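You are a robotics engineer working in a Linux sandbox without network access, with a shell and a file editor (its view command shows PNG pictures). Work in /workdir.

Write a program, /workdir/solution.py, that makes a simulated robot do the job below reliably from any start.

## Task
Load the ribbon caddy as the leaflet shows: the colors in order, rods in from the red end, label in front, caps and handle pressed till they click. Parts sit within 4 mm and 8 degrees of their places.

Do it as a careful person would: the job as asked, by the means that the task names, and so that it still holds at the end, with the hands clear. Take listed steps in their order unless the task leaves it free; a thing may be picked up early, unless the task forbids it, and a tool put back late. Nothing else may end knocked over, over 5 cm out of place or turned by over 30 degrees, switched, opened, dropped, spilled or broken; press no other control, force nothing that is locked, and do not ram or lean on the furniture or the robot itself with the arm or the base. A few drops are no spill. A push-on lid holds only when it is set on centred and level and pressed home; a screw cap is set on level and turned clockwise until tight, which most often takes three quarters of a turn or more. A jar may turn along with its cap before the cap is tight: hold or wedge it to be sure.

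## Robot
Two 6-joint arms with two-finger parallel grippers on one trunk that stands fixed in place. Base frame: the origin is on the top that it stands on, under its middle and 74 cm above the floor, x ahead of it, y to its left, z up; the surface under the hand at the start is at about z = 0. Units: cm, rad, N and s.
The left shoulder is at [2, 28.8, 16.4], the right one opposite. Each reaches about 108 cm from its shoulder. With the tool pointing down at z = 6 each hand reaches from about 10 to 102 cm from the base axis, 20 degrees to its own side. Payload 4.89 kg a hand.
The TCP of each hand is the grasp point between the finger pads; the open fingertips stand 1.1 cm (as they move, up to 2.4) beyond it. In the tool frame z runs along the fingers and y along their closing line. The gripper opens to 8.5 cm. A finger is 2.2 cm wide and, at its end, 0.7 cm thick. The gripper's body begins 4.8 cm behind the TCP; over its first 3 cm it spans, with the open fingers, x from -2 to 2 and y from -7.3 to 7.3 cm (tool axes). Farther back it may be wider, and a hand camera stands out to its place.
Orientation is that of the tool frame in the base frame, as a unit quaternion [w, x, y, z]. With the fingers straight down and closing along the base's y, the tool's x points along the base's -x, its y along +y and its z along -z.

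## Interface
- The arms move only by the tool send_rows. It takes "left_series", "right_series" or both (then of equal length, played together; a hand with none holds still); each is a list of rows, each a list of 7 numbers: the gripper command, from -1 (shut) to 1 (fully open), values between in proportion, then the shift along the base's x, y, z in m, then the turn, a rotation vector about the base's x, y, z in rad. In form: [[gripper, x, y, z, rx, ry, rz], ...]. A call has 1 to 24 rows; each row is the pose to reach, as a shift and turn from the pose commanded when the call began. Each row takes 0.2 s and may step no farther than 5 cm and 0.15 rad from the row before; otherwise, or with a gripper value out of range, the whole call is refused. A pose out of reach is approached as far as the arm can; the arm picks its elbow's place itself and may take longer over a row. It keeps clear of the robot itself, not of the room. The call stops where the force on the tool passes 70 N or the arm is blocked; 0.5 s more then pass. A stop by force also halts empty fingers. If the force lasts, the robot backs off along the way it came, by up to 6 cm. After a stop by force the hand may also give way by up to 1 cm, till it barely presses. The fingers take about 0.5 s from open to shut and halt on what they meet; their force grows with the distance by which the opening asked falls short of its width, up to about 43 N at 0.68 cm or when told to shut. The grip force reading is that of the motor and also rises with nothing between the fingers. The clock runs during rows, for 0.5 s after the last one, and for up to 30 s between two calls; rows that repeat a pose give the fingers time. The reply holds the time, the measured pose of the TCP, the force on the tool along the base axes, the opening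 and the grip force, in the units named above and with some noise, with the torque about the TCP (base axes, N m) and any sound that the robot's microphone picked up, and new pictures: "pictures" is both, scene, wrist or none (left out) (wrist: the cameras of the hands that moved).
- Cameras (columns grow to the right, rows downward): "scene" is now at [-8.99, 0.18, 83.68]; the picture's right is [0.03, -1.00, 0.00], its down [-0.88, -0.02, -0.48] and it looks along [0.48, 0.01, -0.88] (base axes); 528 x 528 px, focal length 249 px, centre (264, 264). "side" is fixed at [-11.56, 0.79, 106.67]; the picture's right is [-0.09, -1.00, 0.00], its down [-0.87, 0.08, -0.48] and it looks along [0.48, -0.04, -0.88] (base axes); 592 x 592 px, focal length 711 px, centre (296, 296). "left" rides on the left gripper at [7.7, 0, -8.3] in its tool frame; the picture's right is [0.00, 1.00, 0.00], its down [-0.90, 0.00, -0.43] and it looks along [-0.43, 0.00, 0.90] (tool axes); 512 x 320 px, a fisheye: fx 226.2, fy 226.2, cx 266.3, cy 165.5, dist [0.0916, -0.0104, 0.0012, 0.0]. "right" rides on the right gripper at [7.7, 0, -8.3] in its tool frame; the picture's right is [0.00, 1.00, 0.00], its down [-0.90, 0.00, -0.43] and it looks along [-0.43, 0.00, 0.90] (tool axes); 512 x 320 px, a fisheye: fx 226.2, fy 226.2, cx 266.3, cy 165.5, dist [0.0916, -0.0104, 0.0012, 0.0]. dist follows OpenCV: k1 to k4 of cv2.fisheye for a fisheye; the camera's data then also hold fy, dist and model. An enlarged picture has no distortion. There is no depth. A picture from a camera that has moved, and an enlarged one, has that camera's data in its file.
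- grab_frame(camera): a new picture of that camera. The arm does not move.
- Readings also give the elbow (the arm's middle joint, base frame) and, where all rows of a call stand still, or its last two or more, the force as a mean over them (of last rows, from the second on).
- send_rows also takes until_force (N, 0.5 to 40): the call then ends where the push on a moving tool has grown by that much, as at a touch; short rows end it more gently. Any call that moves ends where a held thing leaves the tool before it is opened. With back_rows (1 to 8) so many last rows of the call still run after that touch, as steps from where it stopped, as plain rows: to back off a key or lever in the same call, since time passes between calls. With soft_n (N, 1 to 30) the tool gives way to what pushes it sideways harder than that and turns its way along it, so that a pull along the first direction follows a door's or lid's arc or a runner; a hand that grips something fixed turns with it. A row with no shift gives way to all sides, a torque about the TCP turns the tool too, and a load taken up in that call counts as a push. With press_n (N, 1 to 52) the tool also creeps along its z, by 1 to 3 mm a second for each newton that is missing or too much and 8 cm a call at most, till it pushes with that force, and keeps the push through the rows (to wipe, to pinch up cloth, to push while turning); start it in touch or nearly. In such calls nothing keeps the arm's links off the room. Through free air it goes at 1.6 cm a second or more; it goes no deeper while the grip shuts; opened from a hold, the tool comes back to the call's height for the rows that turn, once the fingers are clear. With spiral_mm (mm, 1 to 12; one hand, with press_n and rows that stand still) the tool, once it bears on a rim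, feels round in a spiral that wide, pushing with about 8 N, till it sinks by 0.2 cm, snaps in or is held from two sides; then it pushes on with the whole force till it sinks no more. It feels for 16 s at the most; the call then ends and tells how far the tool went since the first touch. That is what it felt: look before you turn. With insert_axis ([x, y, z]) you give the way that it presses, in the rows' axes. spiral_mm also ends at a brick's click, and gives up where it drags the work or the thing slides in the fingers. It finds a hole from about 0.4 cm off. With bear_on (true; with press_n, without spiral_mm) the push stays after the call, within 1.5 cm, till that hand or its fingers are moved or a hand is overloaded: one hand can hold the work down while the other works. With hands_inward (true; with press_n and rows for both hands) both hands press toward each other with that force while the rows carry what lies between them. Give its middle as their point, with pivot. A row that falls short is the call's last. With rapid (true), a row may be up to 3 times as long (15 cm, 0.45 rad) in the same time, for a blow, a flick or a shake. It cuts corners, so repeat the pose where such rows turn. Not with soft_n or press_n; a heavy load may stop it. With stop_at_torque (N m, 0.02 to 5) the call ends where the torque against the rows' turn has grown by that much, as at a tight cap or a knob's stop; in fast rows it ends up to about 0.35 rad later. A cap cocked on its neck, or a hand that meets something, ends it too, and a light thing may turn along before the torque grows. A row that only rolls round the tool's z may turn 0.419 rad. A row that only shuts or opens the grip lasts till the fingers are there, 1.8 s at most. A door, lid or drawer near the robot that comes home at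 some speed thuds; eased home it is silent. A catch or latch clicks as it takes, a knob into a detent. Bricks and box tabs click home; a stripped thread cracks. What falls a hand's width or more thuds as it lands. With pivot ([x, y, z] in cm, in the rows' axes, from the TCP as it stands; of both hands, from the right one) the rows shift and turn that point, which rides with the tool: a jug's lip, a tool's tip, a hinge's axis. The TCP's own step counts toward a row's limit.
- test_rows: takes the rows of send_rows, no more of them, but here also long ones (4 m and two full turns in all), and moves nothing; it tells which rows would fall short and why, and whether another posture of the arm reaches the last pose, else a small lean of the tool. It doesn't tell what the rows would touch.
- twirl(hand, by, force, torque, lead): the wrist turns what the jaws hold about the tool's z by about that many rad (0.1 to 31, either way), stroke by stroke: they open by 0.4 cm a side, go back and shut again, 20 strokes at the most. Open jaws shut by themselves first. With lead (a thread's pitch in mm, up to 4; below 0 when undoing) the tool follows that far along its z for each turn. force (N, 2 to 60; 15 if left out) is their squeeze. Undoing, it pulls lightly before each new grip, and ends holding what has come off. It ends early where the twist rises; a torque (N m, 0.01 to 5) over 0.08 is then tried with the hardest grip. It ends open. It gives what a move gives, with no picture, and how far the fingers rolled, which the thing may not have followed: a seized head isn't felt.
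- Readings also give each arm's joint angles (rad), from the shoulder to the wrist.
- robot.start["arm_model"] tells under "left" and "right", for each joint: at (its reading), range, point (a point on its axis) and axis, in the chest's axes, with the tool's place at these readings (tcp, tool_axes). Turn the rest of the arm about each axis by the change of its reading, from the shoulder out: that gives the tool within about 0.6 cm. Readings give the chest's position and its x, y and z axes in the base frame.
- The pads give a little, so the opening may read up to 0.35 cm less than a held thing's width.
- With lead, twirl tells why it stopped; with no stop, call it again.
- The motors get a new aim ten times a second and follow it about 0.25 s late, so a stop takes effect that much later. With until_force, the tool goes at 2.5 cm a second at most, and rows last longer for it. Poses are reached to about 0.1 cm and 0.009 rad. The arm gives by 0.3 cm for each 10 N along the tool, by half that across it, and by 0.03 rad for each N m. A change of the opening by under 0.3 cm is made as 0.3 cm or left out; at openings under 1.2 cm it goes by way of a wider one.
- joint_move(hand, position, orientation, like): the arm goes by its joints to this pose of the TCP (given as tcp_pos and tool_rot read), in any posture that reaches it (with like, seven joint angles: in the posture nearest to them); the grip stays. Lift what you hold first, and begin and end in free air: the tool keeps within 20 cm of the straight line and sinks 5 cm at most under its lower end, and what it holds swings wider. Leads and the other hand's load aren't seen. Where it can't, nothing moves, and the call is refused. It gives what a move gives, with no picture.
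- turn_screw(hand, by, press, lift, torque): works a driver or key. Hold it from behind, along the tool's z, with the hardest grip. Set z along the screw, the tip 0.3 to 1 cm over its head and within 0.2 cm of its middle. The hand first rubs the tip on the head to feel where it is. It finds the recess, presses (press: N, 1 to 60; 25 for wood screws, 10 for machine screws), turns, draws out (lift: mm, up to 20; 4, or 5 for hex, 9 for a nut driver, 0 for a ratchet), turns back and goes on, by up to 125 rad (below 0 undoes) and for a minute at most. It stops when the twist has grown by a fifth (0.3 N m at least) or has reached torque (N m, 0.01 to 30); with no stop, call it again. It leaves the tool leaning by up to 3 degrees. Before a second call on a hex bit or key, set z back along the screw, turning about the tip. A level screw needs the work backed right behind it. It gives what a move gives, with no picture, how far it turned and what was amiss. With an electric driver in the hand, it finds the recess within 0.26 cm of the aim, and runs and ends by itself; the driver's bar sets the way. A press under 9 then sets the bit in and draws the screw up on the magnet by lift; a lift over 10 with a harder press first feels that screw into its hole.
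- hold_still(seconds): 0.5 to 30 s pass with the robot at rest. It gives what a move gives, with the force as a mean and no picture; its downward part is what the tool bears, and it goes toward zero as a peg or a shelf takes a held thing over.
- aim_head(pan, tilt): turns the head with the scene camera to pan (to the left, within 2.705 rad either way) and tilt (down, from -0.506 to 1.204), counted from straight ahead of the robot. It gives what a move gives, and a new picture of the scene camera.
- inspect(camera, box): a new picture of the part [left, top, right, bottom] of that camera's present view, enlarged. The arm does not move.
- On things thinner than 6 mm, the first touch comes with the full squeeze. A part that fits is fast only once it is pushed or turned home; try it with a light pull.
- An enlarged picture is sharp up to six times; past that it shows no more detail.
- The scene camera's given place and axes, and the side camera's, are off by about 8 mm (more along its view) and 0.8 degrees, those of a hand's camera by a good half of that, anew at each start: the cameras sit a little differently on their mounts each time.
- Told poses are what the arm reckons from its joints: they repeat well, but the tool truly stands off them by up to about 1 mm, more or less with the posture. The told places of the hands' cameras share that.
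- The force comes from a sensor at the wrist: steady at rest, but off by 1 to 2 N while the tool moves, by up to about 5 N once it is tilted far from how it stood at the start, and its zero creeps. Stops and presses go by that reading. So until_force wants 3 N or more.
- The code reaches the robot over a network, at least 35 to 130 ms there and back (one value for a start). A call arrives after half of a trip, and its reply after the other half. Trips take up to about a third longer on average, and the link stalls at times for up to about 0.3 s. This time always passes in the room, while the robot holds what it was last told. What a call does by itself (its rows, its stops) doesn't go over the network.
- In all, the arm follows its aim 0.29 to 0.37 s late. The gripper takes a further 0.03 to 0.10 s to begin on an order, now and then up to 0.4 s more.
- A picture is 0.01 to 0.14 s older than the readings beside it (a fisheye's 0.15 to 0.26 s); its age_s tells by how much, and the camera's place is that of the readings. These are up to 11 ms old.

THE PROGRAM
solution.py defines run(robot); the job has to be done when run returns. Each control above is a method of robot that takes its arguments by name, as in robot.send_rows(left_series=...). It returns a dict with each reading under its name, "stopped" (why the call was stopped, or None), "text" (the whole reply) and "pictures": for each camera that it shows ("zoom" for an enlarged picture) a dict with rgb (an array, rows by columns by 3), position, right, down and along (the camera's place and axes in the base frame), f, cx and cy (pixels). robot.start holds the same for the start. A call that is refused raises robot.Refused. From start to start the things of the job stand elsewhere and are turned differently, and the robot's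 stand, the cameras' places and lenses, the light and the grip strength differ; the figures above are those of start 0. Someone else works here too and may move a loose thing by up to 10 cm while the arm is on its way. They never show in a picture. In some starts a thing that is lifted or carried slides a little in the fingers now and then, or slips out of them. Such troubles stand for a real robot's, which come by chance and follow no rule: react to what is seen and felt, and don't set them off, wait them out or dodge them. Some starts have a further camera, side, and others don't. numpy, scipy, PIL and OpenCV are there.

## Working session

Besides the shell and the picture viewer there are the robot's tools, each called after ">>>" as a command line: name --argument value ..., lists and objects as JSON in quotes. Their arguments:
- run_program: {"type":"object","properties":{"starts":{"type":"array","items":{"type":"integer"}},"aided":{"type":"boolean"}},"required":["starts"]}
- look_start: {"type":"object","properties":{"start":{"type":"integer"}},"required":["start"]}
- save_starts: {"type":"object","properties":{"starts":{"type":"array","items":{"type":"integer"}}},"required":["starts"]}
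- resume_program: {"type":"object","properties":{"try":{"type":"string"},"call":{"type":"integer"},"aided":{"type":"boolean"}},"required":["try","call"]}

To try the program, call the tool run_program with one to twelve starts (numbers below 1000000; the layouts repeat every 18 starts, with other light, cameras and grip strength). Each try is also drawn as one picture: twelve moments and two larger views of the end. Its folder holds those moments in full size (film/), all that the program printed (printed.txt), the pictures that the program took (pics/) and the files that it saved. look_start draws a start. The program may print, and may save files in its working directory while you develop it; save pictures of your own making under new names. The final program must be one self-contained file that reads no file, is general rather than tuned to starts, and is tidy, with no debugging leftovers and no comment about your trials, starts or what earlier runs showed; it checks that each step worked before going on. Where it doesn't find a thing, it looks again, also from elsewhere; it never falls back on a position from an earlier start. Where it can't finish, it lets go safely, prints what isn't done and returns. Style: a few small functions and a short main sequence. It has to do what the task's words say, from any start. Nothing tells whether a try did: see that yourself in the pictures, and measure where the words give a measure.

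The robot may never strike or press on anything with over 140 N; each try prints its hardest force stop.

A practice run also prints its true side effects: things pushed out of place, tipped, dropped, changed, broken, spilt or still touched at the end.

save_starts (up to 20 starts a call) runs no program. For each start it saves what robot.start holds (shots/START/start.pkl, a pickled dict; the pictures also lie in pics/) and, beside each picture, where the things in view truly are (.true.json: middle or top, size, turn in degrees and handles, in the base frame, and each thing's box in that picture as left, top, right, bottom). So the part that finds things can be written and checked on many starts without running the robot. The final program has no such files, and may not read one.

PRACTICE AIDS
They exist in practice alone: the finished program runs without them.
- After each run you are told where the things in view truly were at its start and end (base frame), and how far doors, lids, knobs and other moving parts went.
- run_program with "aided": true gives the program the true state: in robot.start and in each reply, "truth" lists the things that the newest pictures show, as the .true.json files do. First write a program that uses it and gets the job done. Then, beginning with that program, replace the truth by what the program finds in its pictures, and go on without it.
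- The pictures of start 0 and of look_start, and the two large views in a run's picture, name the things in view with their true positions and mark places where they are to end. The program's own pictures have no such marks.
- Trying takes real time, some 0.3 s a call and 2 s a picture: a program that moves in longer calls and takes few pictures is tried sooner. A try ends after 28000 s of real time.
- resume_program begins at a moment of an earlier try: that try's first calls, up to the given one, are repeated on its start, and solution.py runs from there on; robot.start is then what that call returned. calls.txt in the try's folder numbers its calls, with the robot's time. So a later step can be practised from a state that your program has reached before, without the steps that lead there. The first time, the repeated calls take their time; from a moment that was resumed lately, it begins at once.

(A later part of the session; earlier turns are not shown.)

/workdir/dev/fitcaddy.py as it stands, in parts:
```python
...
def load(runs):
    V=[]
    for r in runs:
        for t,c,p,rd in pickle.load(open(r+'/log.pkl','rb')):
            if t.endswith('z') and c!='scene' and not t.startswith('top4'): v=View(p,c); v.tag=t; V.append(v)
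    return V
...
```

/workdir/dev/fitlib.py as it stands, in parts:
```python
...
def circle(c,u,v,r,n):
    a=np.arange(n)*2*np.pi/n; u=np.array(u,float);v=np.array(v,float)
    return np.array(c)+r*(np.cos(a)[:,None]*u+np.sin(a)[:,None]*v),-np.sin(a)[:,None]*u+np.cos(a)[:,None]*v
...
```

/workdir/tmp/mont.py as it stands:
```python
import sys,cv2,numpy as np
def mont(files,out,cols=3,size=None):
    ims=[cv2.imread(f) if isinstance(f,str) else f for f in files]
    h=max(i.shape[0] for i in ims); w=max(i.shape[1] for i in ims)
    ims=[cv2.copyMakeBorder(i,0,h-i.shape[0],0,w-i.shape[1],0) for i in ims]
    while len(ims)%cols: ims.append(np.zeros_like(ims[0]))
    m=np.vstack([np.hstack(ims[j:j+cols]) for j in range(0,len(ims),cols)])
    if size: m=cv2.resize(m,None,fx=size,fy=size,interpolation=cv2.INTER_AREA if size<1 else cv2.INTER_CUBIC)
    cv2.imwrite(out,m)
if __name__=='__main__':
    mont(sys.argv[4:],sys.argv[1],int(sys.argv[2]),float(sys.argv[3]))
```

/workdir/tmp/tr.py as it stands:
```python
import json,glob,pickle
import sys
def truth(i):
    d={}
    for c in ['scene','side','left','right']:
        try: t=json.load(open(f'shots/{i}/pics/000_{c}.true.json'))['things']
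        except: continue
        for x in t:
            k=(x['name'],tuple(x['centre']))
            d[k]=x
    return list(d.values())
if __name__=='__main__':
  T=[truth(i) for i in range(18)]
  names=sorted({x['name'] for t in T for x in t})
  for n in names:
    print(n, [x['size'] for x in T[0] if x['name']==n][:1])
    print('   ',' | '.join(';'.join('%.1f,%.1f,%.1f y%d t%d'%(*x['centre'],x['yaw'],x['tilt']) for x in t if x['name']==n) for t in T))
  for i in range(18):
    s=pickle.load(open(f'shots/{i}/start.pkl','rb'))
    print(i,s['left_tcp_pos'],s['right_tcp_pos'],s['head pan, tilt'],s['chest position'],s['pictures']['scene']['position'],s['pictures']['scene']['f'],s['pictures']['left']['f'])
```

```bash
cd /workdir; head -62 runs/005_start0/printed.txt | cut -c1-260 | grep -v "^left_\|chest\|head pan"; python3 tmp/mont.py tmp/a.png 3 1 $(ls runs/005_start0/pics/*.png | tail -6)
```

```text
left to [35 15 25] err [ 0.01 -0.02  0.05] [0.    0.    0.002] q [0.405, -0.262, 0.0, 2.044, 1.782, 1.571, 0.407]
{'stopped': None, 'text': "right hand would fall short: row 2 (row 2: the arm would meet the robot's body; short by 15.7 cm and 0.0 rad; no clear posture reaches the last pose from here)", 'right hand would fall short': "row 2 (row 2: the arm would meet the ro
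right to [ 35 -25  15] err [-0.02  0.01 -0.02] [ 0.0014 -0.0014 -0.0028] q [0.119, -0.347, 0.0, 2.372, 2.026, 1.569, -1.449]
right to [ 35 -25  15] err [-0.02  0.01 -0.03] [ 0.0028 -0.     -0.0014] q [0.119, -0.346, 0.0, 2.372, 2.026, 1.569, -1.449]
right to [ 35 -25  15] err [0.09 0.01 0.06] [-0.0085  0.      0.0071] q [0.127, -0.342, 0.0, 2.365, 2.025, 1.58, -1.45]
right to [ 35 -25  15] err [-0.03 -0.01 -0.04] [ 0.0028 -0.     -0.0028] q [0.12, -0.346, 0.0, 2.372, 2.026, 1.569, -1.449]
right to [ 35 -25  15] err [-0.01  0.    0.06] [ 0.0028 -0.     -0.0028] q [0.12, -0.347, 0.0, 2.37, 2.023, 1.571, -1.449]
[34.99, -25.01, 15.06] [0.12, -0.347, 0.0, 2.37, 2.023, 1.571, -1.449]
[34.99, -25.01, 15.06] [0.12, -0.347, 0.0, 2.37, 2.023, 1.571, -1.449]
[34.99, -25.01, 15.06] [0.12, -0.347, 0.0, 2.37, 2.023, 1.571, -1.449]
[34.99, -25.01, 15.06] [0.12, -0.347, 0.0, 2.37, 2.023, 1.571, -1.449]
[34.98, -25.01, 15.06] [0.12, -0.347, 0.0, 2.37, 2.023, 1.571, -1.449]
[35.09, -24.97, 15.05] [0.119, -0.344, 0.0, 2.368, 2.025, 1.571, -1.449]
[35.09, -24.97, 15.04] [0.119, -0.344, 0.0, 2.368, 2.025, 1.571, -1.449]
[35.09, -24.97, 15.04] [0.119, -0.344, 0.0, 2.368, 2.025, 1.571, -1.449]
[35.09, -24.97, 15.04] [0.119, -0.344, 0.0, 2.368, 2.025, 1.571, -1.449]
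[35.09, -24.97, 15.04] [0.119, -0.344, 0.0, 2.368, 2.025, 1.571, -1.457]
[35.09, -24.97, 15.04] [0.119, -0.344, 0.0, 2.368, 2.025, 1.571, -1.457]
[35.09, -24.97, 15.04] [0.119, -0.344, 0.0, 2.368, 2.025, 1.571, -1.457]
[35.09, -24.97, 15.04] [0.119, -0.344, 0.0, 2.368, 2.025, 1.569, -1.457]
right to [ 33 -27   5] err [ 0.02 -0.11 -0.01] [ 0.0028 -0.      0.0071] q [0.054, -0.211, 0.0, 2.604, 2.395, 1.569, -1.524]
stopped stopped in row 10 (right hand): the force on the tool changed by as much as was asked; the commanded pose now lies on the row's line, as far along as the tool got
right to [ 33 -27   2] err [ 0.03 -0.01  0.88] [ 0.      0.     -0.0014] q [0.058, -0.131, 0.0, 2.632, 2.501, 1.571, -1.511]
    stopped in row 10 (right hand): the force on the tool changed by as much as was asked; the commanded pose now lies on the row's line, as far along as the tool got [33.03, -27.01, 2.88] [-0.3, 0.4, 1.6] 4.99 0.0 {'stopped in row 10 (right hand)': "the force
time_s: 28.9
right_tcp_pos: [33.03, -27.01, 2.88]
right_tool_rot: [0.0, -0.707, 0.708, 0.0]
right_wrist_force: [-0.3, 0.4, 1.6]
right_moment: [-0.02, -0.06, 0.01]
right_opening: 4.99
right_finger_force: 0.0
right_joint angles: [0.058, -0.131, 0.0, 2.632, 2.501, 1.571, -1.511]
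right_elbow: [0.39, -41.59, 58.5]
right joints allow a turn about the tool's z of: [4.538, -1.396]
stopped in row 10 (right hand): the force on the tool changed by as much as was asked; the commanded pose now lies on the row's line, as far along as the tool got tip 2.127044722921743
right to [ 33 -27   8] err [-0.01 -0.01  0.03] [ 0.0028 -0.     -0.0014] q [0.058, -0.3, 0.0, 2.555, 2.255, 1.569, -1.511]
right to [ 33 -27   5] err [ 0.01 -0.01 -0.02] [-0.0071  0.0014 -0.0028] q [0.065, -0.202, 0.0, 2.601, 2.396, 1.578, -1.504]
stopped stopped in row 9 (right hand): the force on the tool changed by as much as was asked; the commanded pose now lies on the row's line, as far along as the tool got
right to [ 33 -27   2] err [-0.03  0.09  1.18] [ 0.0014  0.0014 -0.0028] q [0.059, -0.143, 0.0, 2.628, 2.484, 1.569, -1.51]
    stopped in row 9 (right hand): the force on the tool changed by as much as was asked; the commanded pose now lies on the row's line, as far along as the tool got [32.97, -26.91, 3.18] [0.0, 0.7, 1.9] 0.0 33.4 {'stopped in row 9 (right hand)': "the force on
 tip 2.4526862532663456
right to [ 33 -27   8] err [ 0.02 -0.04  0.02] [ 0.0028 -0.      0.0085] q [0.056, -0.3, 0.0, 2.555, 2.255, 1.569, -1.522]
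right to [ 39.3 -22.6  10. ] err [ 0.    0.03 -0.06] [-0.0085  0.0028 -0.0028] q [0.178, -0.101, 0.0, 2.347, 2.244, 1.58, -1.391]
right to [ 39.3  -22.6    3.18] err [-0.01 -0.01 -0.02] [-0.     -0.0028 -0.0014] q [0.173, 0.063, 0.0, 2.44, 2.506, 1.573, -1.396]
right to [ 39.29 -22.61   3.16] err [-0.02  0.01  0.04] [ 0.0057 -0.     -0.0014] q [0.169, 0.061, 0.0, 2.442, 2.506, 1.567, -1.4]
    None [39.27, -22.6, 3.2] [-0.5, 0.3, 0.7] 4.99 42.5 {'left_mean force': [-0.19, -0.1, 0.52], 'right_mean force': [-0.52, 0.52, 0.96]}
right to [ 39.3 -22.6  10. ] err [ 0.02 -0.01 -0.02] [-0.0042 -0.0014 -0.0014] q [0.175, -0.105, 0.0, 2.351, 2.246, 1.574, -1.395]
right to [ 35.   -24.76  14.04] err [0.03 0.03 0.07] [ 0.0008 -0.0032  0.0002] q [-0.476, -0.417, 0.0, 2.52, 1.676, 0.888, -2.203]
    None [35.03, -24.73, 14.11] [-3.8, 0.5, -1.2] 4.99 42.4 {}
left to [ 35.   -17.36  19.36] err [ 0.01 -0.02 -0.01] [ 0.004  -0.0045 -0.0003] q [0.707, 0.283, 0.0, 2.016, 2.873, 1.007, 0.876]
left to [ 35.   -21.32  15.4 ] err [0.03 0.02 0.05] [-0.0031  0.0063 -0.0004] q [0.759, 0.424, 0.0, 1.953, 2.981, 1.026, 0.935]
```

View /workdir/tmp/a.png

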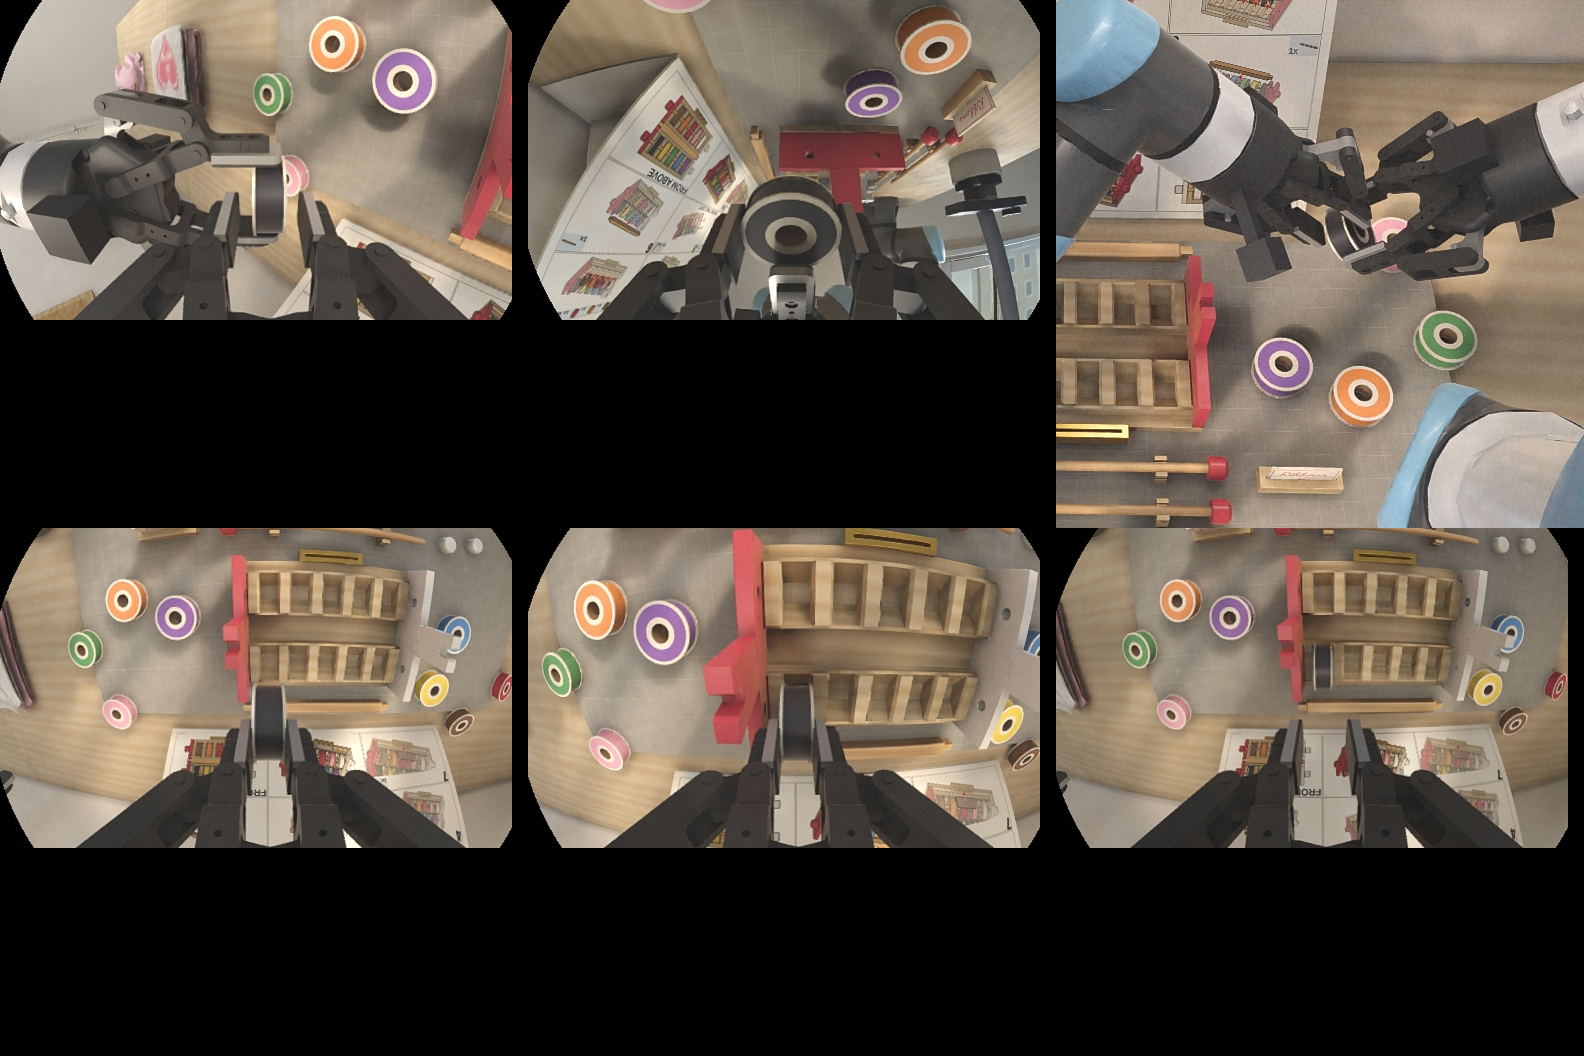

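```bash
cd /workdir
mkdir -p src; cat > src/a_geometry.py <<'E'
"""Loads the ribbon caddy: reels, rods, caps, handle and label, in the leaflet's order.

Lengths are in cm and poses are 4 x 4 matrices. The caddy's frame has its origin on the table
under the caddy's middle, x toward its back, y toward its white end and z up.
"""
import itertools
import math
from collections import namedtuple

import cv2
import numpy as np
from numpy.linalg import inv, norm
from scipy.optimize import least_squares
from scipy.spatial.transform import Rotation

X, Y, Z = np.eye(3)
SAME = np.eye(4)


class Trouble(Exception):
    """A step did not go as it should."""


# ---------------------------------------------------------------- poses

def unit(vector):
    return np.asarray(vector, float) / norm(vector, axis=-1, keepdims=True)


def frame(axes, origin=(0, 0, 0)):
    pose = np.eye(4)
    pose[:3, :3], pose[:3, 3] = axes, origin
    return pose


def shift(vector):
    return frame(np.eye(3), vector)


def turn(axis, degrees):
    return frame(Rotation.from_rotvec(unit(axis) * math.radians(degrees)).as_matrix())


def twist(motion):
    """The pose for a shift and a rotation vector, six numbers in all."""
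    return frame(cv2.Rodrigues(np.array(motion[3:], float))[0], motion[:3])


def rotvec(pose):
    return Rotation.from_matrix(pose[:3, :3]).as_rotvec()


def apply(pose, points):
    return np.asarray(points, float) @ pose[:3, :3].T + pose[:3, 3]


def placed(pose, origin):
    """The same axes at another origin."""
    return frame(pose[:3, :3], origin)


def pointing(z, x, origin=(0, 0, 0)):
    """The pose with this z axis and its x axis as near to x as can be."""
    y = unit(np.cross(z, x))
    return frame(np.column_stack([np.cross(y, unit(z)), y, unit(z)]), origin)


def angle(a, b):
    return math.degrees(math.acos(np.clip(unit(a) @ unit(b), -1, 1)))


# ---------------------------------------------------------------- shapes

Solid = namedtuple("Solid", "pose half round")


def box(x, y, z):
    spans = np.array([x, y, z], float)
    return Solid(shift(spans.mean(1)), np.ptp(spans, axis=1) / 2, False)


def cylinder(radius, z0, z1):
    return Solid(shift([0, 0, (z0 + z1) / 2]), np.array([radius, radius, abs(z1 - z0) / 2]), True)


def moved(solids, pose):
    return [solid._replace(pose=pose @ solid.pose) for solid in solids]


def clearance(solids, points):
    """Each point's distance from the nearest solid, negative inside one."""
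    nearest = np.full(points.shape[:-1], 99.0)
    for pose, half, is_round in solids:
        local = np.abs((points - pose[:3, 3]) @ pose[:3, :3])
        if is_round:
            local[..., 0], local[..., 1] = np.hypot(local[..., 0], local[..., 1]), 0
        excess = local - half
        nearest = np.minimum(nearest, norm(np.maximum(excess, 0), axis=-1) + np.minimum(excess.max(-1), 0))
    return nearest


def hidden(solids, points, eye):
    """Which points a solid hides from the eye."""
    result = np.zeros(len(points), bool)
    for pose, half, is_round in solids:
        start = (points - pose[:3, 3]) @ pose[:3, :3]
        ray = (eye - points) @ pose[:3, :3] + 1e-9
        ends = np.stack([(side * (half - 0.02) - start) / ray for side in (-1, 1)])
        enter, leave = np.maximum(ends.min(0).max(1), 0), np.minimum(ends.max(0).min(1), 1)
        if is_round:
            nearest = -(start * ray)[:, :2].sum(1) / (ray * ray)[:, :2].sum(1)
            closest = start + np.clip(nearest, enter, leave)[:, None] * ray
            leave[norm(closest[:, :2], axis=1) > half[0] - 0.02] = -1
        result |= enter < leave
    return result


def ring(radius, z):
    turns = np.linspace(0, 2 * np.pi, 97)
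    return np.column_stack([radius * np.cos(turns), radius * np.sin(turns), np.full(97, z)])


def prism(profile, y0, y1):
    """The edges of an (x, z) profile drawn out along y."""
    faces = [np.array([(x, y, z) for x, z in [*profile, profile[0]]]) for y in (y0, y1)]
    return faces + [np.array(pair) for pair in zip(faces[0][1:], faces[1][1:])]


def box_edges(x, y, z):
    return prism([(x[0], z[0]), (x[1], z[0]), (x[1], z[1]), (x[0], z[1])], *y)


def along(paths, pitch):
    """Evenly spread points on these paths, and the paths' directions there."""
    points, tangents = [], []
    for path in paths:
        steps = np.diff(path, axis=0)
        marks = np.r_[0, np.cumsum(norm(steps, axis=1))]
        count = math.ceil(marks[-1] / pitch)
        stations = (np.arange(count) + 0.5) * marks[-1] / count
        points.append(np.column_stack([np.interp(stations, marks, column) for column in path.T]))
        tangents.append(unit(steps)[np.searchsorted(marks, stations) - 1])
    return np.vstack(points), np.vstack(tangents)


class Shape:
    """A thing's solids and the edges that show in a picture of it. Round solids lie on its z axis."""

    def __init__(self, solids, edges, pitch):
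        self.solids, self.pitch = solids, pitch
        self.points, self.tangents = along(edges, pitch)

    def outline(self, eye):
        """The points and directions of the edges and flanks that are seen from the eye."""
        flanks = []
        for pose, half, is_round in self.solids:
            if is_round and norm(eye[:2]) > 1.2 * half[0]:
                for side in (-1, 1):
                    bearing = math.atan2(eye[1], eye[0]) + side * math.acos(half[0] / norm(eye[:2]))
                    x, y = half[0] * math.cos(bearing), half[0] * math.sin(bearing)
                    flanks.append(apply(pose, [(x, y, -half[2]), (x, y, half[2])]))
        points, tangents = self.points, self.tangents
        if flanks:
            points, tangents = (np.vstack(pair) for pair in zip((points, tangents), along(flanks, self.pitch)))
        seen = ~hidden(self.solids, points, eye)
        return points[seen], tangents[seen]


E
cat > src/b_parts.py <<'E'
# ---------------------------------------------------------------- the kit

MAT_TOP = 0.8
WALL_IN, WALL_OUT, WALL_TOP = 8.85, 9.85, 6.2
POST_TOP, NOTCH_FLOOR = 11.4, 10.0
ROW_X, ROD_Z, POCKET_PITCH = 3.8, 4.62, 3.3
SLOT_X, SLOT_TOP = -7.8, 2.4
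HEAD_HALF, ROD_TIP = 0.8, 21.6
ALONG_ROW = turn(X, -90)

# The leaflet's rows, each from the red end to the white one.
BACK_ROW = ("black", "yellow", "green", "blue", "purple")
FRONT_ROW = ("brown", "orange", "red", "pink", "white")


def caddy_shape():
    half = [(7.2, 1.8), (7.2, WALL_TOP), (1.6, WALL_TOP), (1.6, POST_TOP), (0.58, POST_TOP),
            (0.43, POST_TOP - 0.15), (0.43, NOTCH_FLOOR)]
    profile = half + [(-x, z) for x, z in reversed(half)]
    holder = ((-8.4, -7.2), (-3.4, 3.4), (MAT_TOP, SLOT_TOP))
    solids = [box((-7.2, 7.2), (-WALL_OUT, WALL_OUT), (MAT_TOP, 1.8)), box(*holder)]
    edges = box_edges(*holder)
    edges += [np.array([(SLOT_X + x, y, SLOT_TOP) for y in (-2.85, 2.85)]) for x in (-0.15, 0.15)]
    for side in (-1, 1):
        wall = (side * WALL_IN, side * WALL_OUT)
        solids += [box((-7.2, 7.2), wall, (1.7, WALL_TOP)), box((-1.6, 1.6), wall, (6, NOTCH_FLOOR)),
                   box((0.43, 1.6), wall, (9.8, POST_TOP)), box((-1.6, -0.43), wall, (9.8, POST_TOP)),
                   box((side * 1.6, side * 6), (-8.7, 8.7), (1.7, 3.1))]
        edges += prism(profile, *wall)
        edges += [apply(shift([x, y, ROD_Z]) @ ALONG_ROW, ring(0.47, 0)) for x in (-ROW_X, ROW_X) for y in wall]
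    return Shape(solids, edges, 0.4)


def handle_shape():
    bar, tenons = ((-0.8, 0.8), (-8.75, 8.75), (-0.7, 0.7)), ((-0.4, 0.4), (-9.85, 9.85), (-0.4, 0.4))
    return Shape([box(*bar), box(*tenons)], box_edges(*bar) + box_edges(*tenons), 0.2)


CADDY = caddy_shape()
HANDLE = handle_shape()
LABEL = Shape([box((-0.1, 0.1), (-2.8, 2.8), (-1.7, 1.7))], box_edges((-0.1, 0.1), (-2.8, 2.8), (-1.7, 1.7)), 0.15)
REEL = Shape([cylinder(2.5, 0.8, 0.9), cylinder(2.5, -0.9, -0.8), cylinder(2.3, -0.8, 0.8)],
             [ring(radius, z) for radius in (0.8, 1.25, 2.25, 2.5) for z in (-0.9, 0.9)], 0.25)
ROD = Shape([cylinder(1.0, -0.5, HEAD_HALF), cylinder(0.4, HEAD_HALF, ROD_TIP - 0.3)],
            [ring(0.72, -HEAD_HALF), ring(1.0, -0.5), ring(1.0, HEAD_HALF), ring(0.25, ROD_TIP)], 0.15)
CAP = Shape([cylinder(1.0, -0.8, 0.55)], [ring(1.0, -0.8), ring(0.97, 0.62)], 0.1)


def fingertip(opening):
    """How far the fingertips stand beyond the TCP."""
    return 1.06 + 5.715 * (math.sqrt(1 - ((opening / 2 - 0.53) / 5.715) ** 2) - 0.759)


def gripper_boxes(opening):
    """The hand in the tool frame: pads, fingers, knuckles, body, wrist and camera."""
    tip, pad = fingertip(opening), opening / 2
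    spans = [((-2, 2), (-5.6 - pad * 0.4, 5.6 + pad * 0.4), (-7.8, -4.8)), ((-3.6, 3.6), (-3.9, 3.9), (-24, -7.8)),
             ((6, 10.5), (-2, 2), (-12, -7.6))]
    for side in (-1, 1):
        spans += [((-width, width), (side * pad, side * (pad + thickness)), z)
                  for width, thickness, z in ((1.1, 0.7, (tip - 3.75, tip)), (1.1, 1.2, (tip - 4.6, tip - 1.3)),
                                              (1.75, 3.2, (-4.8, tip - 4.5)))]
    return spans


E
cat > src/c_vision.py <<'E'
# ---------------------------------------------------------------- seeing

Fit = namedtuple("Fit", "pose quality")


class View:
    """An undistorted picture, the pose of its camera and the solids known to stand in the way."""

    def __init__(self, rgb, pose, focal, centre, blockers=()):
        self.rgb, self.pose, self.focal, self.centre, self.blockers = rgb, pose, focal, np.array(centre), blockers
        self.size = np.array(rgb.shape[1::-1])
        self.smooth = cv2.GaussianBlur(np.sqrt(rgb.astype(np.float32) * 255), (0, 0), 0.9)

    def project(self, local):
        """The pixels of points that are given in the camera's frame."""
        return local[..., :2] / np.maximum(local[..., 2:], 0.1) * self.focal + self.centre

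    def pixels(self, points):
        return self.project(apply(inv(self.pose), points))

    def ground(self, pixels, height):
        """Where the rays through these pixels meet a level plane."""
        rays = np.insert((pixels - self.centre) / self.focal, 2, 1, axis=-1) @ self.pose[:3, :3].T
        return self.pose[:3, 3] + rays * (height - self.pose[2, 3]) / rays[..., 2:]

    def shows(self, points, margin=3):
        pixels = self.pixels(points)
        inside = ((pixels > margin) & (pixels < self.size - margin)).all(1)
        return inside & ~hidden(self.blockers, points, self.pose[:3, 3])

    def colour(self, points):
        """The median colour at these points, or None where too few of them show."""
        pixels = np.round(self.pixels(points[self.shows(points)])).astype(int)
        if len(pixels) < 0.25 * len(points):
            return None
        return np.median(self.rgb[pixels[:, 1], pixels[:, 0]], axis=0) + 4.0

    def facing(self, plane, half, scale):
        """The picture as a camera would take it that faces this plane squarely, in pixels of scale cm."""
        eye = apply(inv(plane), self.pose[:3, 3])
        count = int(2 * half / scale)
        pose = plane @ frame(np.diag([1, -1, -1]), eye)
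        centre = count / 2 + np.array([eye[0], -eye[1]]) / scale
        steps = (np.arange(count) - count / 2) * scale
        grid = np.stack([*np.meshgrid(steps, -steps), np.zeros((count, count))], -1)
        source = self.pixels(apply(plane, grid)).astype(np.float32)
        shrink = self.focal * scale / norm(eye)
        rgb = cv2.GaussianBlur(self.rgb, (0, 0), 0.4 * shrink) if shrink > 1.2 else self.rgb
        rgb = cv2.remap(rgb, source[..., 0], source[..., 1], cv2.INTER_LINEAR, borderMode=cv2.BORDER_REPLICATE)
        view = View(rgb, pose, eye[2] / scale, centre, self.blockers)
        view.valid = ((source > 0) & (source < self.size - 1)).all(-1)
        return view

    def trace(self, shape, relative):
        """The visible outline of a shape at this pose in the camera's frame: points, pixels and normals."""
        points, tangents = shape.outline(inv(relative)[:3, 3])
        pixels = self.project(apply(relative, points))
        heading = self.project(apply(relative, points + 0.01 * tangents)) - pixels
        keep = ((pixels > 3) & (pixels < self.size - 3)).all(1)
        keep &= norm(heading, axis=1) > 0.003 * self.focal / norm(relative[:3, 3])
        keep &= ~hidden(self.blockers, apply(self.pose @ relative, points), self.pose[:3, 3])
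        return points[keep], pixels[keep], unit(heading[keep])[:, ::-1] * (1, -1)

    def edges_near(self, pixels, normals, reach):
        """How far along each normal the likeliest edge lies, and whether there is one."""
        offsets = np.arange(-reach - 1, reach + 1.01, 0.5)
        profile = 0
        for aside in (-2, 0, 2):
            spots = (pixels + aside * normals[:, ::-1] * (1, -1))[:, None] + normals[:, None] * offsets[:, None]
            spots = spots.astype(np.float32)
            profile += cv2.remap(self.smooth, spots[..., 0], spots[..., 1], cv2.INTER_LINEAR,
                                 borderMode=cv2.BORDER_REPLICATE) / 3
        slope = norm(profile[:, 2:] - profile[:, :-2], axis=2)
        before, here, after, offsets = slope[:, :-2], slope[:, 1:-1], slope[:, 2:], offsets[2:-2]
        peaks = np.where((here > before) & (here >= after) & (here > 2.5), here, 0)
        best = np.arange(len(pixels)), (np.minimum(peaks, 25) * np.exp(-(offsets / reach) ** 2)).argmax(1)
        bend = np.minimum(before - 2 * here + after, -1e-6)
        return offsets[best[1]] + np.clip(0.25 * ((before - after) / bend)[best], -0.5, 0.5), peaks[best] > 0

    def edge_field(self):
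        """Each pixel's edge direction as a doubled angle, of a length that saturates with the contrast."""
        dx, dy = (cv2.Sobel(self.smooth, cv2.CV_32F, *order, scale=1 / 8) for order in ((1, 0), (0, 1)))
        field = np.stack([(dx * dx - dy * dy).sum(2), (2 * dx * dy).sum(2)], -1)
        return field / ((dx * dx + dy * dy).sum(2, keepdims=True) + 12) * self.valid[..., None]


def scan(shape, view, poses, radius, scale, count=1, plane=None):
    """The best matches for a shape that lies like one of these poses, shifted in a plane by up to radius."""
    plane = shift(poses[0][:3, 3]) if plane is None else plane
    flat = view.facing(plane, radius + 1.2 * norm(shape.points, axis=1).max(), scale)
    field = flat.edge_field()
    reach = int(radius / scale)
    scores = np.full((len(poses), 2 * reach + 1, 2 * reach + 1), -1, np.float32)
    for score, pose in zip(scores, poses):
        _, pixels, normals = flat.trace(shape, inv(flat.pose) @ pose)
        if len(pixels) < 12:
            continue
        spots = np.round(pixels).astype(int)
        low, size = spots.min(0), np.ptp(spots, axis=0) + 1
        stencil = np.zeros((size[1], size[0], 2), np.float32)
        doubled = np.column_stack([normals[:, 0] ** 2 - normals[:, 1] ** 2, 2 * normals.prod(1)])
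        np.add.at(stencil, tuple((spots - low).T[::-1]), doubled / (len(spots) + 20))
        padded = np.pad(field, ((reach, reach), (reach, reach), (0, 0)))
        window = padded[low[1]:low[1] + size[1] + 2 * reach, low[0]:low[0] + size[0] + 2 * reach]
        score[:] = cv2.matchTemplate(window, stencil, cv2.TM_CCORR)
    best, found = scores.max(0), []
    for _ in range(count):
        row, column = np.unravel_index(best.argmax(), best.shape)
        offset = plane[:3, :3] @ [(column - reach) * scale, (reach - row) * scale, 0]
        found.append(Fit(shift(offset) @ poses[scores[:, row, column].argmax()], float(best[row, column])))
        cv2.circle(best, (int(column), int(row)), int(1.5 / scale), -1, -1)
    return found


def refine(shape, views, relative, spread, reaches):
    """Adjusts the numbers x until the shape, at relative(x, view) from each camera, lies on the pictures' edges.

    Gives x and the share of the outline that found an edge.
    """
    x, spread = np.zeros(len(spread)), np.array(spread, float)
    for reach in reaches:
        matches, wanted = [], 20
        for view in views:
            points, pixels, normals = view.trace(shape, relative(x * spread, view))
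            if len(points):
                offsets, found = view.edges_near(pixels, normals, reach)
                matches.append((view, points[found], (pixels + offsets[:, None] * normals)[found], normals[found]))
                wanted += len(points)

        def misses(x):
            return np.concatenate([[]] + [
                ((view.project(apply(relative(x * spread, view), points)) - targets) * normals).sum(1)
                for view, points, targets, normals in matches])

        def cost(x):
            miss = misses(x) / (0.35 * reach)
            return np.r_[0.7 * np.sign(miss) * np.sqrt(np.log1p(miss ** 2)), x]

        x = least_squares(cost, x, max_nfev=12).x
    return x * spread, (np.abs(misses(x)) < 1.2).sum() / wanted


def fit(shape, views, guess, spread, reaches=(6, 4, 3, 2), axes=None):
    """The pose near guess that suits the pictures. Spread tells how free it is along and about the axes."""
    pivot = placed(guess if axes is None else axes, guess[:3, 3])
    rest = inv(pivot) @ guess
    to_camera = {view: inv(view.pose) @ pivot for view in views}
    x, quality = refine(shape, views, lambda x, view: to_camera[view] @ twist(x) @ rest, spread, reaches)
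    return Fit(pivot @ twist(x) @ rest, quality)


E
cat > dev/viz.py <<'E'
import sys; sys.path.insert(0,'/workdir/tmp')
from mont import mont
import cv2, numpy as np
def overlay(view,items,scale=1):
    im=cv2.resize(np.ascontiguousarray(view.rgb[:,:,::-1]),None,fx=scale,fy=scale,interpolation=cv2.INTER_CUBIC)
    for k,(shape,pose) in enumerate(items):
        _,px,_=view.trace(shape,np.linalg.inv(view.pose)@pose)
        for u in (px+.5)*scale-.5: cv2.circle(im,tuple(np.round(u*16).astype(int)),10,(0,255,0),-1,cv2.LINE_AA,4)
    return im
E
cat > tmp/t3.py <<'E'
import sys; sys.path.insert(0,'dev')
from viz import *
import pickle,time
from tr import truth
exec(''.join(open(f'src/{f}.py').read() for f in ('a_geometry','b_parts','c_vision')))
ims=[]
for i in range(18):
    s=pickle.load(open(f'shots/{i}/start.pkl','rb')); p=s['pictures']['side' if 0 else 'scene']
    v=View(p['rgb'],pointing(p['along'],p['right'],p['position']),p['f'],(p['cx']-.5,p['cy']-.5))
    rod=max((x for x in truth(i) if 'headed' in x['name']),key=lambda x:x['centre'][0])['centre']
    c=np.array([rod[0]+10.8,rod[1]+.2,0])
    t=time.time()
    f=scan(CADDY,v,[shift([33,0,0])@turn(Z,a) for a in range(-30,31,3)],25,.25,2,plane=shift([33,0,5]))
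    print(i,np.round(f[0].pose[:3,3]-c,1),np.round(rotvec(f[0].pose)[2],2),[round(a.quality,2) for a in f],round(time.time()-t,2))
    lean=turn(Y,-55)
    w=v.facing(shift(c+[17,0,0])@lean@shift([14,0,0])@turn(Z,-90),28,.2)
    im=w.rgb[:,:,::-1].copy(); cv2.rectangle(im,(40,70),(240,210),(0,255,0),1); ims.append(im[40:240])
mont(ims,'tmp/a.png',6)
E
python3 tmp/t3.py
```

```text
0 [-3.2 -1.3  0. ] 0.0 [0.47, 0.45] 0.22
1 [-1.9 -0.1  0. ] 0.0 [0.49, 0.37] 0.22
2 [1.1 0.2 0. ] 0.0 [0.53, 0.42] 0.21
3 [-0.2 -0.1  0. ] 0.0 [0.49, 0.36] 0.22
4 [0.6 1.2 0. ] 0.0 [0.5, 0.38] 0.22
5 [ 0.1 -0.1  0. ] 0.0 [0.5, 0.38] 0.21
6 [-0.7  0.5  0. ] 0.0 [0.35, 0.32] 0.22
7 [1.3 0.2 0. ] 0.0 [0.45, 0.35] 0.22
8 [0.8 0.2 0. ] 0.0 [0.47, 0.37] 0.22
9 [-0.4  0.7  0. ] 0.0 [0.55, 0.43] 0.22
10 [1.8 0.2 0. ] 0.0 [0.49, 0.41] 0.21
11 [0.3 0.2 0. ] 0.0 [0.52, 0.4] 0.22
12 [-0.7  0.9  0. ] 0.0 [0.5, 0.38] 0.22
13 [-0.4  0.5  0. ] 0.0 [0.41, 0.36] 0.21
14 [1.1 0.4 0. ] 0.0 [0.45, 0.35] 0.17
15 [ 0.8 -1.1  0. ] 0.0 [0.51, 0.39] 0.17
16 [-0.4 -0.3  0. ] 0.0 [0.47, 0.37] 0.17
17 [ 1.3 -0.1  0. ] 0.0 [0.48, 0.41] 0.19
```

View /workdir/tmp/a.png

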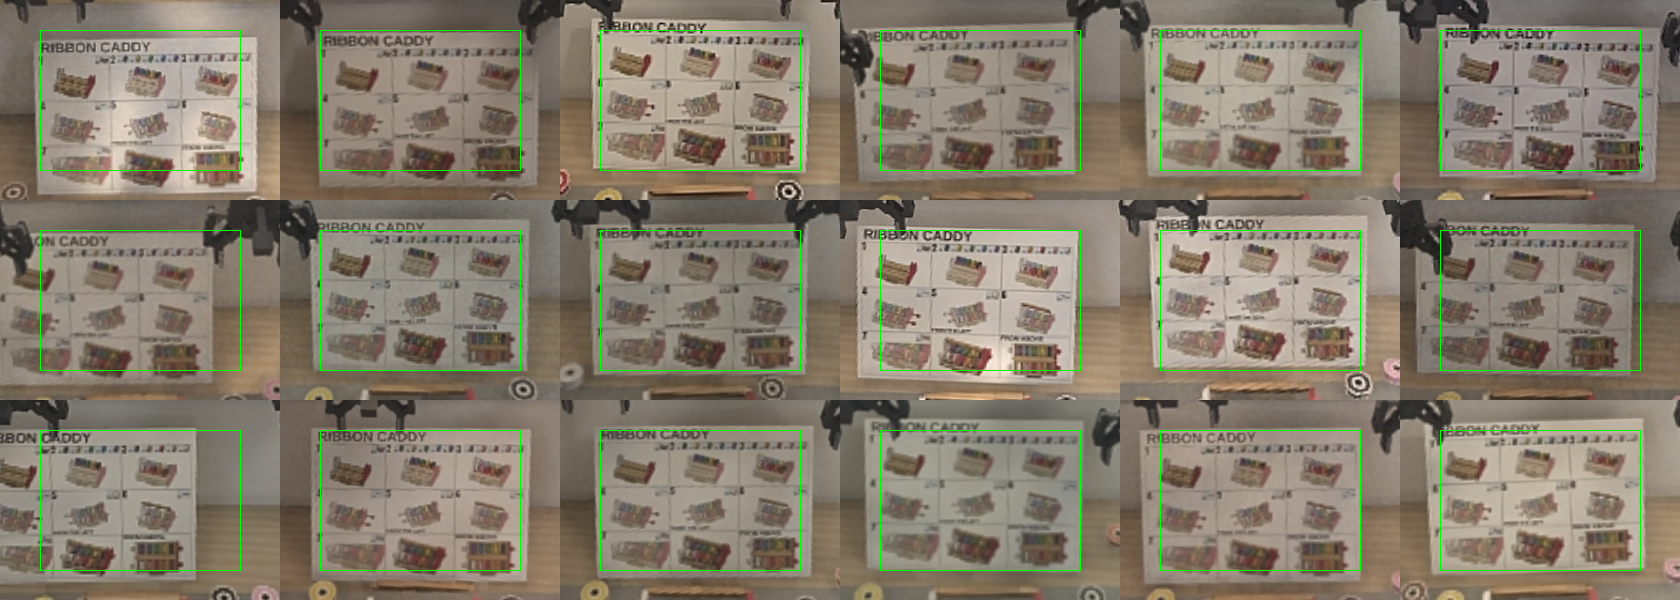

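```bash
cd /workdir; cat > src/d_hand.py <<'E'
# ---------------------------------------------------------------- the robot

DOWN = frame(np.diag([-1, 1, -1]))
FULL_OPENING = 8.52


def camera_pose(picture):
    return pointing(picture["along"], picture["right"], picture["position"])


def between(start, end, share):
    """A pose on the way from start to end; the turn never winds the wrist the long way round."""
    first, last = rotvec(start @ DOWN), rotvec(end @ DOWN)
    origin = start[:3, 3] + share * (end[:3, 3] - start[:3, 3])
    return placed(twist([0, 0, 0, *(first + share * (last - first))]) @ DOWN, origin)


def steps(route, stride):
    """The poses along a route, at most stride cm and 0.14 rad apart."""
    poses = []
    for start, end in itertools.pairwise(route):
        turning = norm(rotvec(end @ DOWN) - rotvec(start @ DOWN))
        count = max(1, math.ceil(max(norm(end[:3, 3] - start[:3, 3]) / stride, turning / 0.14)))
        poses += [between(start, end, (index + 1) / count) for index in range(count)]
    return poses


class Camera:
    """One of the robot's cameras, with the correction that its told pose needs."""

    def __init__(self, bench, name):
        self.bench, self.name, self.correction = bench, name, SAME
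        self.first = bench.robot.start["pictures"][name]

    def told_pose(self):
        return camera_pose(self.first)

    def look(self, point, span):
        """An enlarged view that takes in span cm around a point."""
        local, lens = apply(inv(self.told_pose() @ self.correction), point), self.first
        off_axis, aside = math.radians(angle(local, Z)), unit(local[:2] + 1e-9)
        radius = off_axis * (1 + lens["dist"][0] * off_axis ** 2) if "dist" in lens else math.tan(off_axis)
        size = np.array(lens["rgb"].shape[1::-1])
        half = int(np.clip(lens["f"] * math.atan(span / 2 / norm(local)), size[0] / 12, size[1] / 2))
        x, y = np.clip([lens["cx"], lens["cy"]] + lens["f"] * radius * aside, half, size - half).astype(int).tolist()
        reply = self.bench.call("inspect", camera=self.name, box=[x - half, y - half, x + half, y + half])
        picture = reply["pictures"]["zoom"]
        blockers = [solid for hand in self.bench.hands for solid in hand.solids()]
        return View(picture["rgb"], camera_pose(picture) @ self.correction, picture["f"],
                    (picture["cx"] - 0.5, picture["cy"] - 0.5), blockers)


class Hand(Camera):
    """An arm with its gripper and camera. Side is 1 for the left one and -1 for the right one."""

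    def __init__(self, bench, name, side):
        super().__init__(bench, name)
        self.side, self.width = side, FULL_OPENING
        self.mount = inv(self.pose) @ camera_pose(self.first)

    def reading(self, name):
        return self.bench.readings[f"{self.name}_{name}"]

    @property
    def pose(self):
        return frame(Rotation.from_quat(np.roll(self.reading("tool_rot"), -1)).as_matrix(), self.reading("tcp_pos"))

    def told_pose(self):
        return self.pose @ self.mount

    def solids(self):
        return moved([box(*spans) for spans in gripper_boxes(self.reading("opening"))], self.pose)

    def series(self, poses):
        here, grip = self.pose, 2 * self.width / FULL_OPENING - 1
        rows = [[grip, *((pose - here)[:3, 3] / 100).tolist(), *rotvec(pose @ inv(here)).tolist()] for pose in poses]
        return {f"{self.name}_series": rows}

    def reaches(self, *route):
        poses = [between(start, end, share) for start, end in itertools.pairwise([self.pose, *route])
                 for share in (0.33, 0.67, 1)]
        return "fall short" not in self.bench.call("test_rows", **self.series(poses))["text"]

    def move(self, *route, stride=3.5, **options):
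        """Follows the route. With until_force it tells whether it ended at a touch."""
        poses = steps([self.pose, *route], stride) + [route[-1]]
        for index in range(0, len(poses), 21):
            reply = self.bench.call("send_rows", **self.series(poses[index:index + 21]), **options)
            if reply["stopped"] and "as much as was asked" in reply["stopped"]:
                return True
            if reply["stopped"]:
                raise Trouble(f"the {self.name} hand was stopped: {reply['stopped']}")
        if "press_n" not in options and norm((self.pose - route[-1])[:3, 3]) > 1:
            raise Trouble(f"the {self.name} hand fell short")
        return False

    def fingers(self, width):
        self.width = width
        self.bench.call("send_rows", **self.series([self.pose]))
        return self.reading("opening")

    def viewpoint(self, point, heading, up, distance):
        """The tool's pose for looking at a point along heading, with the picture's top toward up."""
        camera = pointing(heading, np.cross(heading, up), point - unit(heading) * distance)
        return camera @ inv(self.mount @ self.correction)


E
cat > src/e_bench.py <<'E'
# ---------------------------------------------------------------- the workplace

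class Bench:
    """The robot and what it knows of the things before it."""

    def __init__(self, robot):
        self.robot, self.readings, self.clicks = robot, dict(robot.start), 0
        self.left, self.right = self.hands = Hand(self, "left", 1), Hand(self, "right", -1)
        self.head = Camera(self, "scene")
        self.caddy, self.leaflet = None, None

    def call(self, control, **arguments):
        reply = getattr(self.robot, control)(**arguments)
        self.readings.update(reply)
        return reply

    def park(self, hand):
        rest = placed(DOWN, [38, 44 * hand.side, 26])
        hand.move(placed(hand.pose, [*hand.pose[:2, 3], max(26, hand.pose[2, 3])]), rest)


def sight_caddy(view, guess, radius):
    """The caddy's pose as one view shows it."""
    turns = range(-30, 31, 3) if radius > 10 else (-3, -1.5, 0, 1.5, 3)
    poses = [guess @ turn(Z, degrees) for degrees in turns]
    rough = scan(CADDY, view, poses, radius, 0.2, plane=guess @ shift(5 * Z))[0].pose
    return fit(CADDY, [view], rough, [1, 1, 1, 0.02, 0.02, 0.02], (10, 6, 4, 3, 2))


def calibrate(bench, hand):
    """Views the caddy from several sides; finds the hand camera's correction and the caddy's pose."""
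    inward, sightings, caddy = -hand.side * Y, [], bench.caddy
    for heading, up in ((-Z, -X), (0.55 * X - Z, -X), (0.7 * inward - Z, -inward), (0.1 * inward - Z, inward)):
        middle = apply(caddy, 4 * Z)
        hand.move(hand.viewpoint(middle, caddy[:3, :3] @ heading, caddy[:3, :3] @ up, 30))
        view = hand.look(middle, 30)
        seen = sight_caddy(view, caddy, 2 if sightings else 6)
        if seen.quality > 0.4:
            caddy = pointing(Z, seen.pose[:3, 0], [*seen.pose[:2, 3], 0])
            sightings.append((view, *view.trace(CADDY, inv(view.pose) @ seen.pose)[:2]))
    if len(sightings) < 3:
        raise Trouble(f"the {hand.name} camera does not see the caddy well")

    def unpack(x):
        x = x * [0.5, 0.5, 0.5, 0.01, 0.01, 0.01, 3, 3, 0.05, 0.001, 0.001, 0.1]
        return twist(x[:6]), caddy @ twist(x[6:])

    def cost(x):
        correction, pose = unpack(x)
        misses = [view.project(apply(inv(view.pose @ correction) @ pose, points)) - pixels
                  for view, points, pixels in sightings]
        return np.r_[0.15 * np.concatenate(misses).ravel(), x]

    correction, hand.caddy = unpack(least_squares(cost, np.zeros(12)).x)
    hand.correction = hand.correction @ correction
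    bench.caddy = hand.caddy


E
cat > dev/hooks.py <<'E'

# ================= development hooks
import pickle as _pickle
_LOG=[]; _TAG=['']
_look=Camera.look
def _look2(self,point,span):
    v=_look(self,point,span)
    _LOG.append(dict(tag=_TAG[0],cam=self.name,rgb=v.rgb,pose=v.pose,focal=v.focal,centre=v.centre,blockers=[tuple(b) for b in v.blockers],point=np.array(point),
        truth=self.bench.readings.get('truth'),tools={h.name:h.pose for h in self.bench.hands},time=self.bench.readings['time_s'],corr=self.correction))
    return v
Camera.look=_look2
def _save(**k): _pickle.dump(dict(views=_LOG,**k),open('log.pkl','wb'))
np.set_printoptions(precision=3,suppress=True,linewidth=200)
E
cat > dev/gather.py <<'E'
def run(robot):
    b=Bench(robot)
    T=robot.start['truth']; T=T['things'] if isinstance(T,dict) else T
    try:
        for h in b.hands: b.park(h)
        _TAG[0]='scene'
        v=b.head.look([33,0,3],70)
        f=sight_caddy(v,shift([33,0,0]),25); print('scene',f.quality,f.pose[:3,3])
        b.caddy=pointing(Z,f.pose[:3,0],[*f.pose[:2,3],0])
        for y in (-22,0,22): b.head.look(apply(b.caddy,[2,y,2]),50)
        b.head.look(apply(b.caddy,[25,0,12]),70)
        for h in b.hands:
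            _TAG[0]='cal'
            calibrate(b,h); print(h.name,h.caddy[:3,3],rotvec(h.caddy),h.correction[:3,3],rotvec(h.correction))
            _TAG[0]='leaf'
            if h.side==1:
                h.move(h.viewpoint(apply(b.caddy,[24,0,10]),X-Z*.9,-X,42)); h.look(apply(b.caddy,[24,0,10]),70)
            for t in T:
                p=np.array(t['centre'])
                if (p[1]-b.caddy[1,3]>3)!=(h.side==1): continue
                _TAG[0]='hover:'+t['name']
                pose=h.viewpoint(p,-Z+.15*X,-X,28 if 'rod'==t['name'][-3:] or 'handle' in t['name'] else 24)
                if not h.reaches(pose): print('no reach',t['name'],p); continue
                h.move(pose); h.look(p,28 if 'rod'==t['name'][-3:] or 'handle' in t['name'] else 14)
            b.park(h)
    finally: _save(caddy=b.caddy,truth=T)
E
cat > build.sh <<'E'
#!/bin/bash
cd /workdir; cat src/*.py > solution.py
if [ -n "$1" ]; then cat dev/hooks.py "$@" >> solution.py; fi
python3 -c "import ast;ast.parse(open('solution.py').read())"
E
chmod +x build.sh; ./build.sh dev/gather.py
```

```text
(no output)
```

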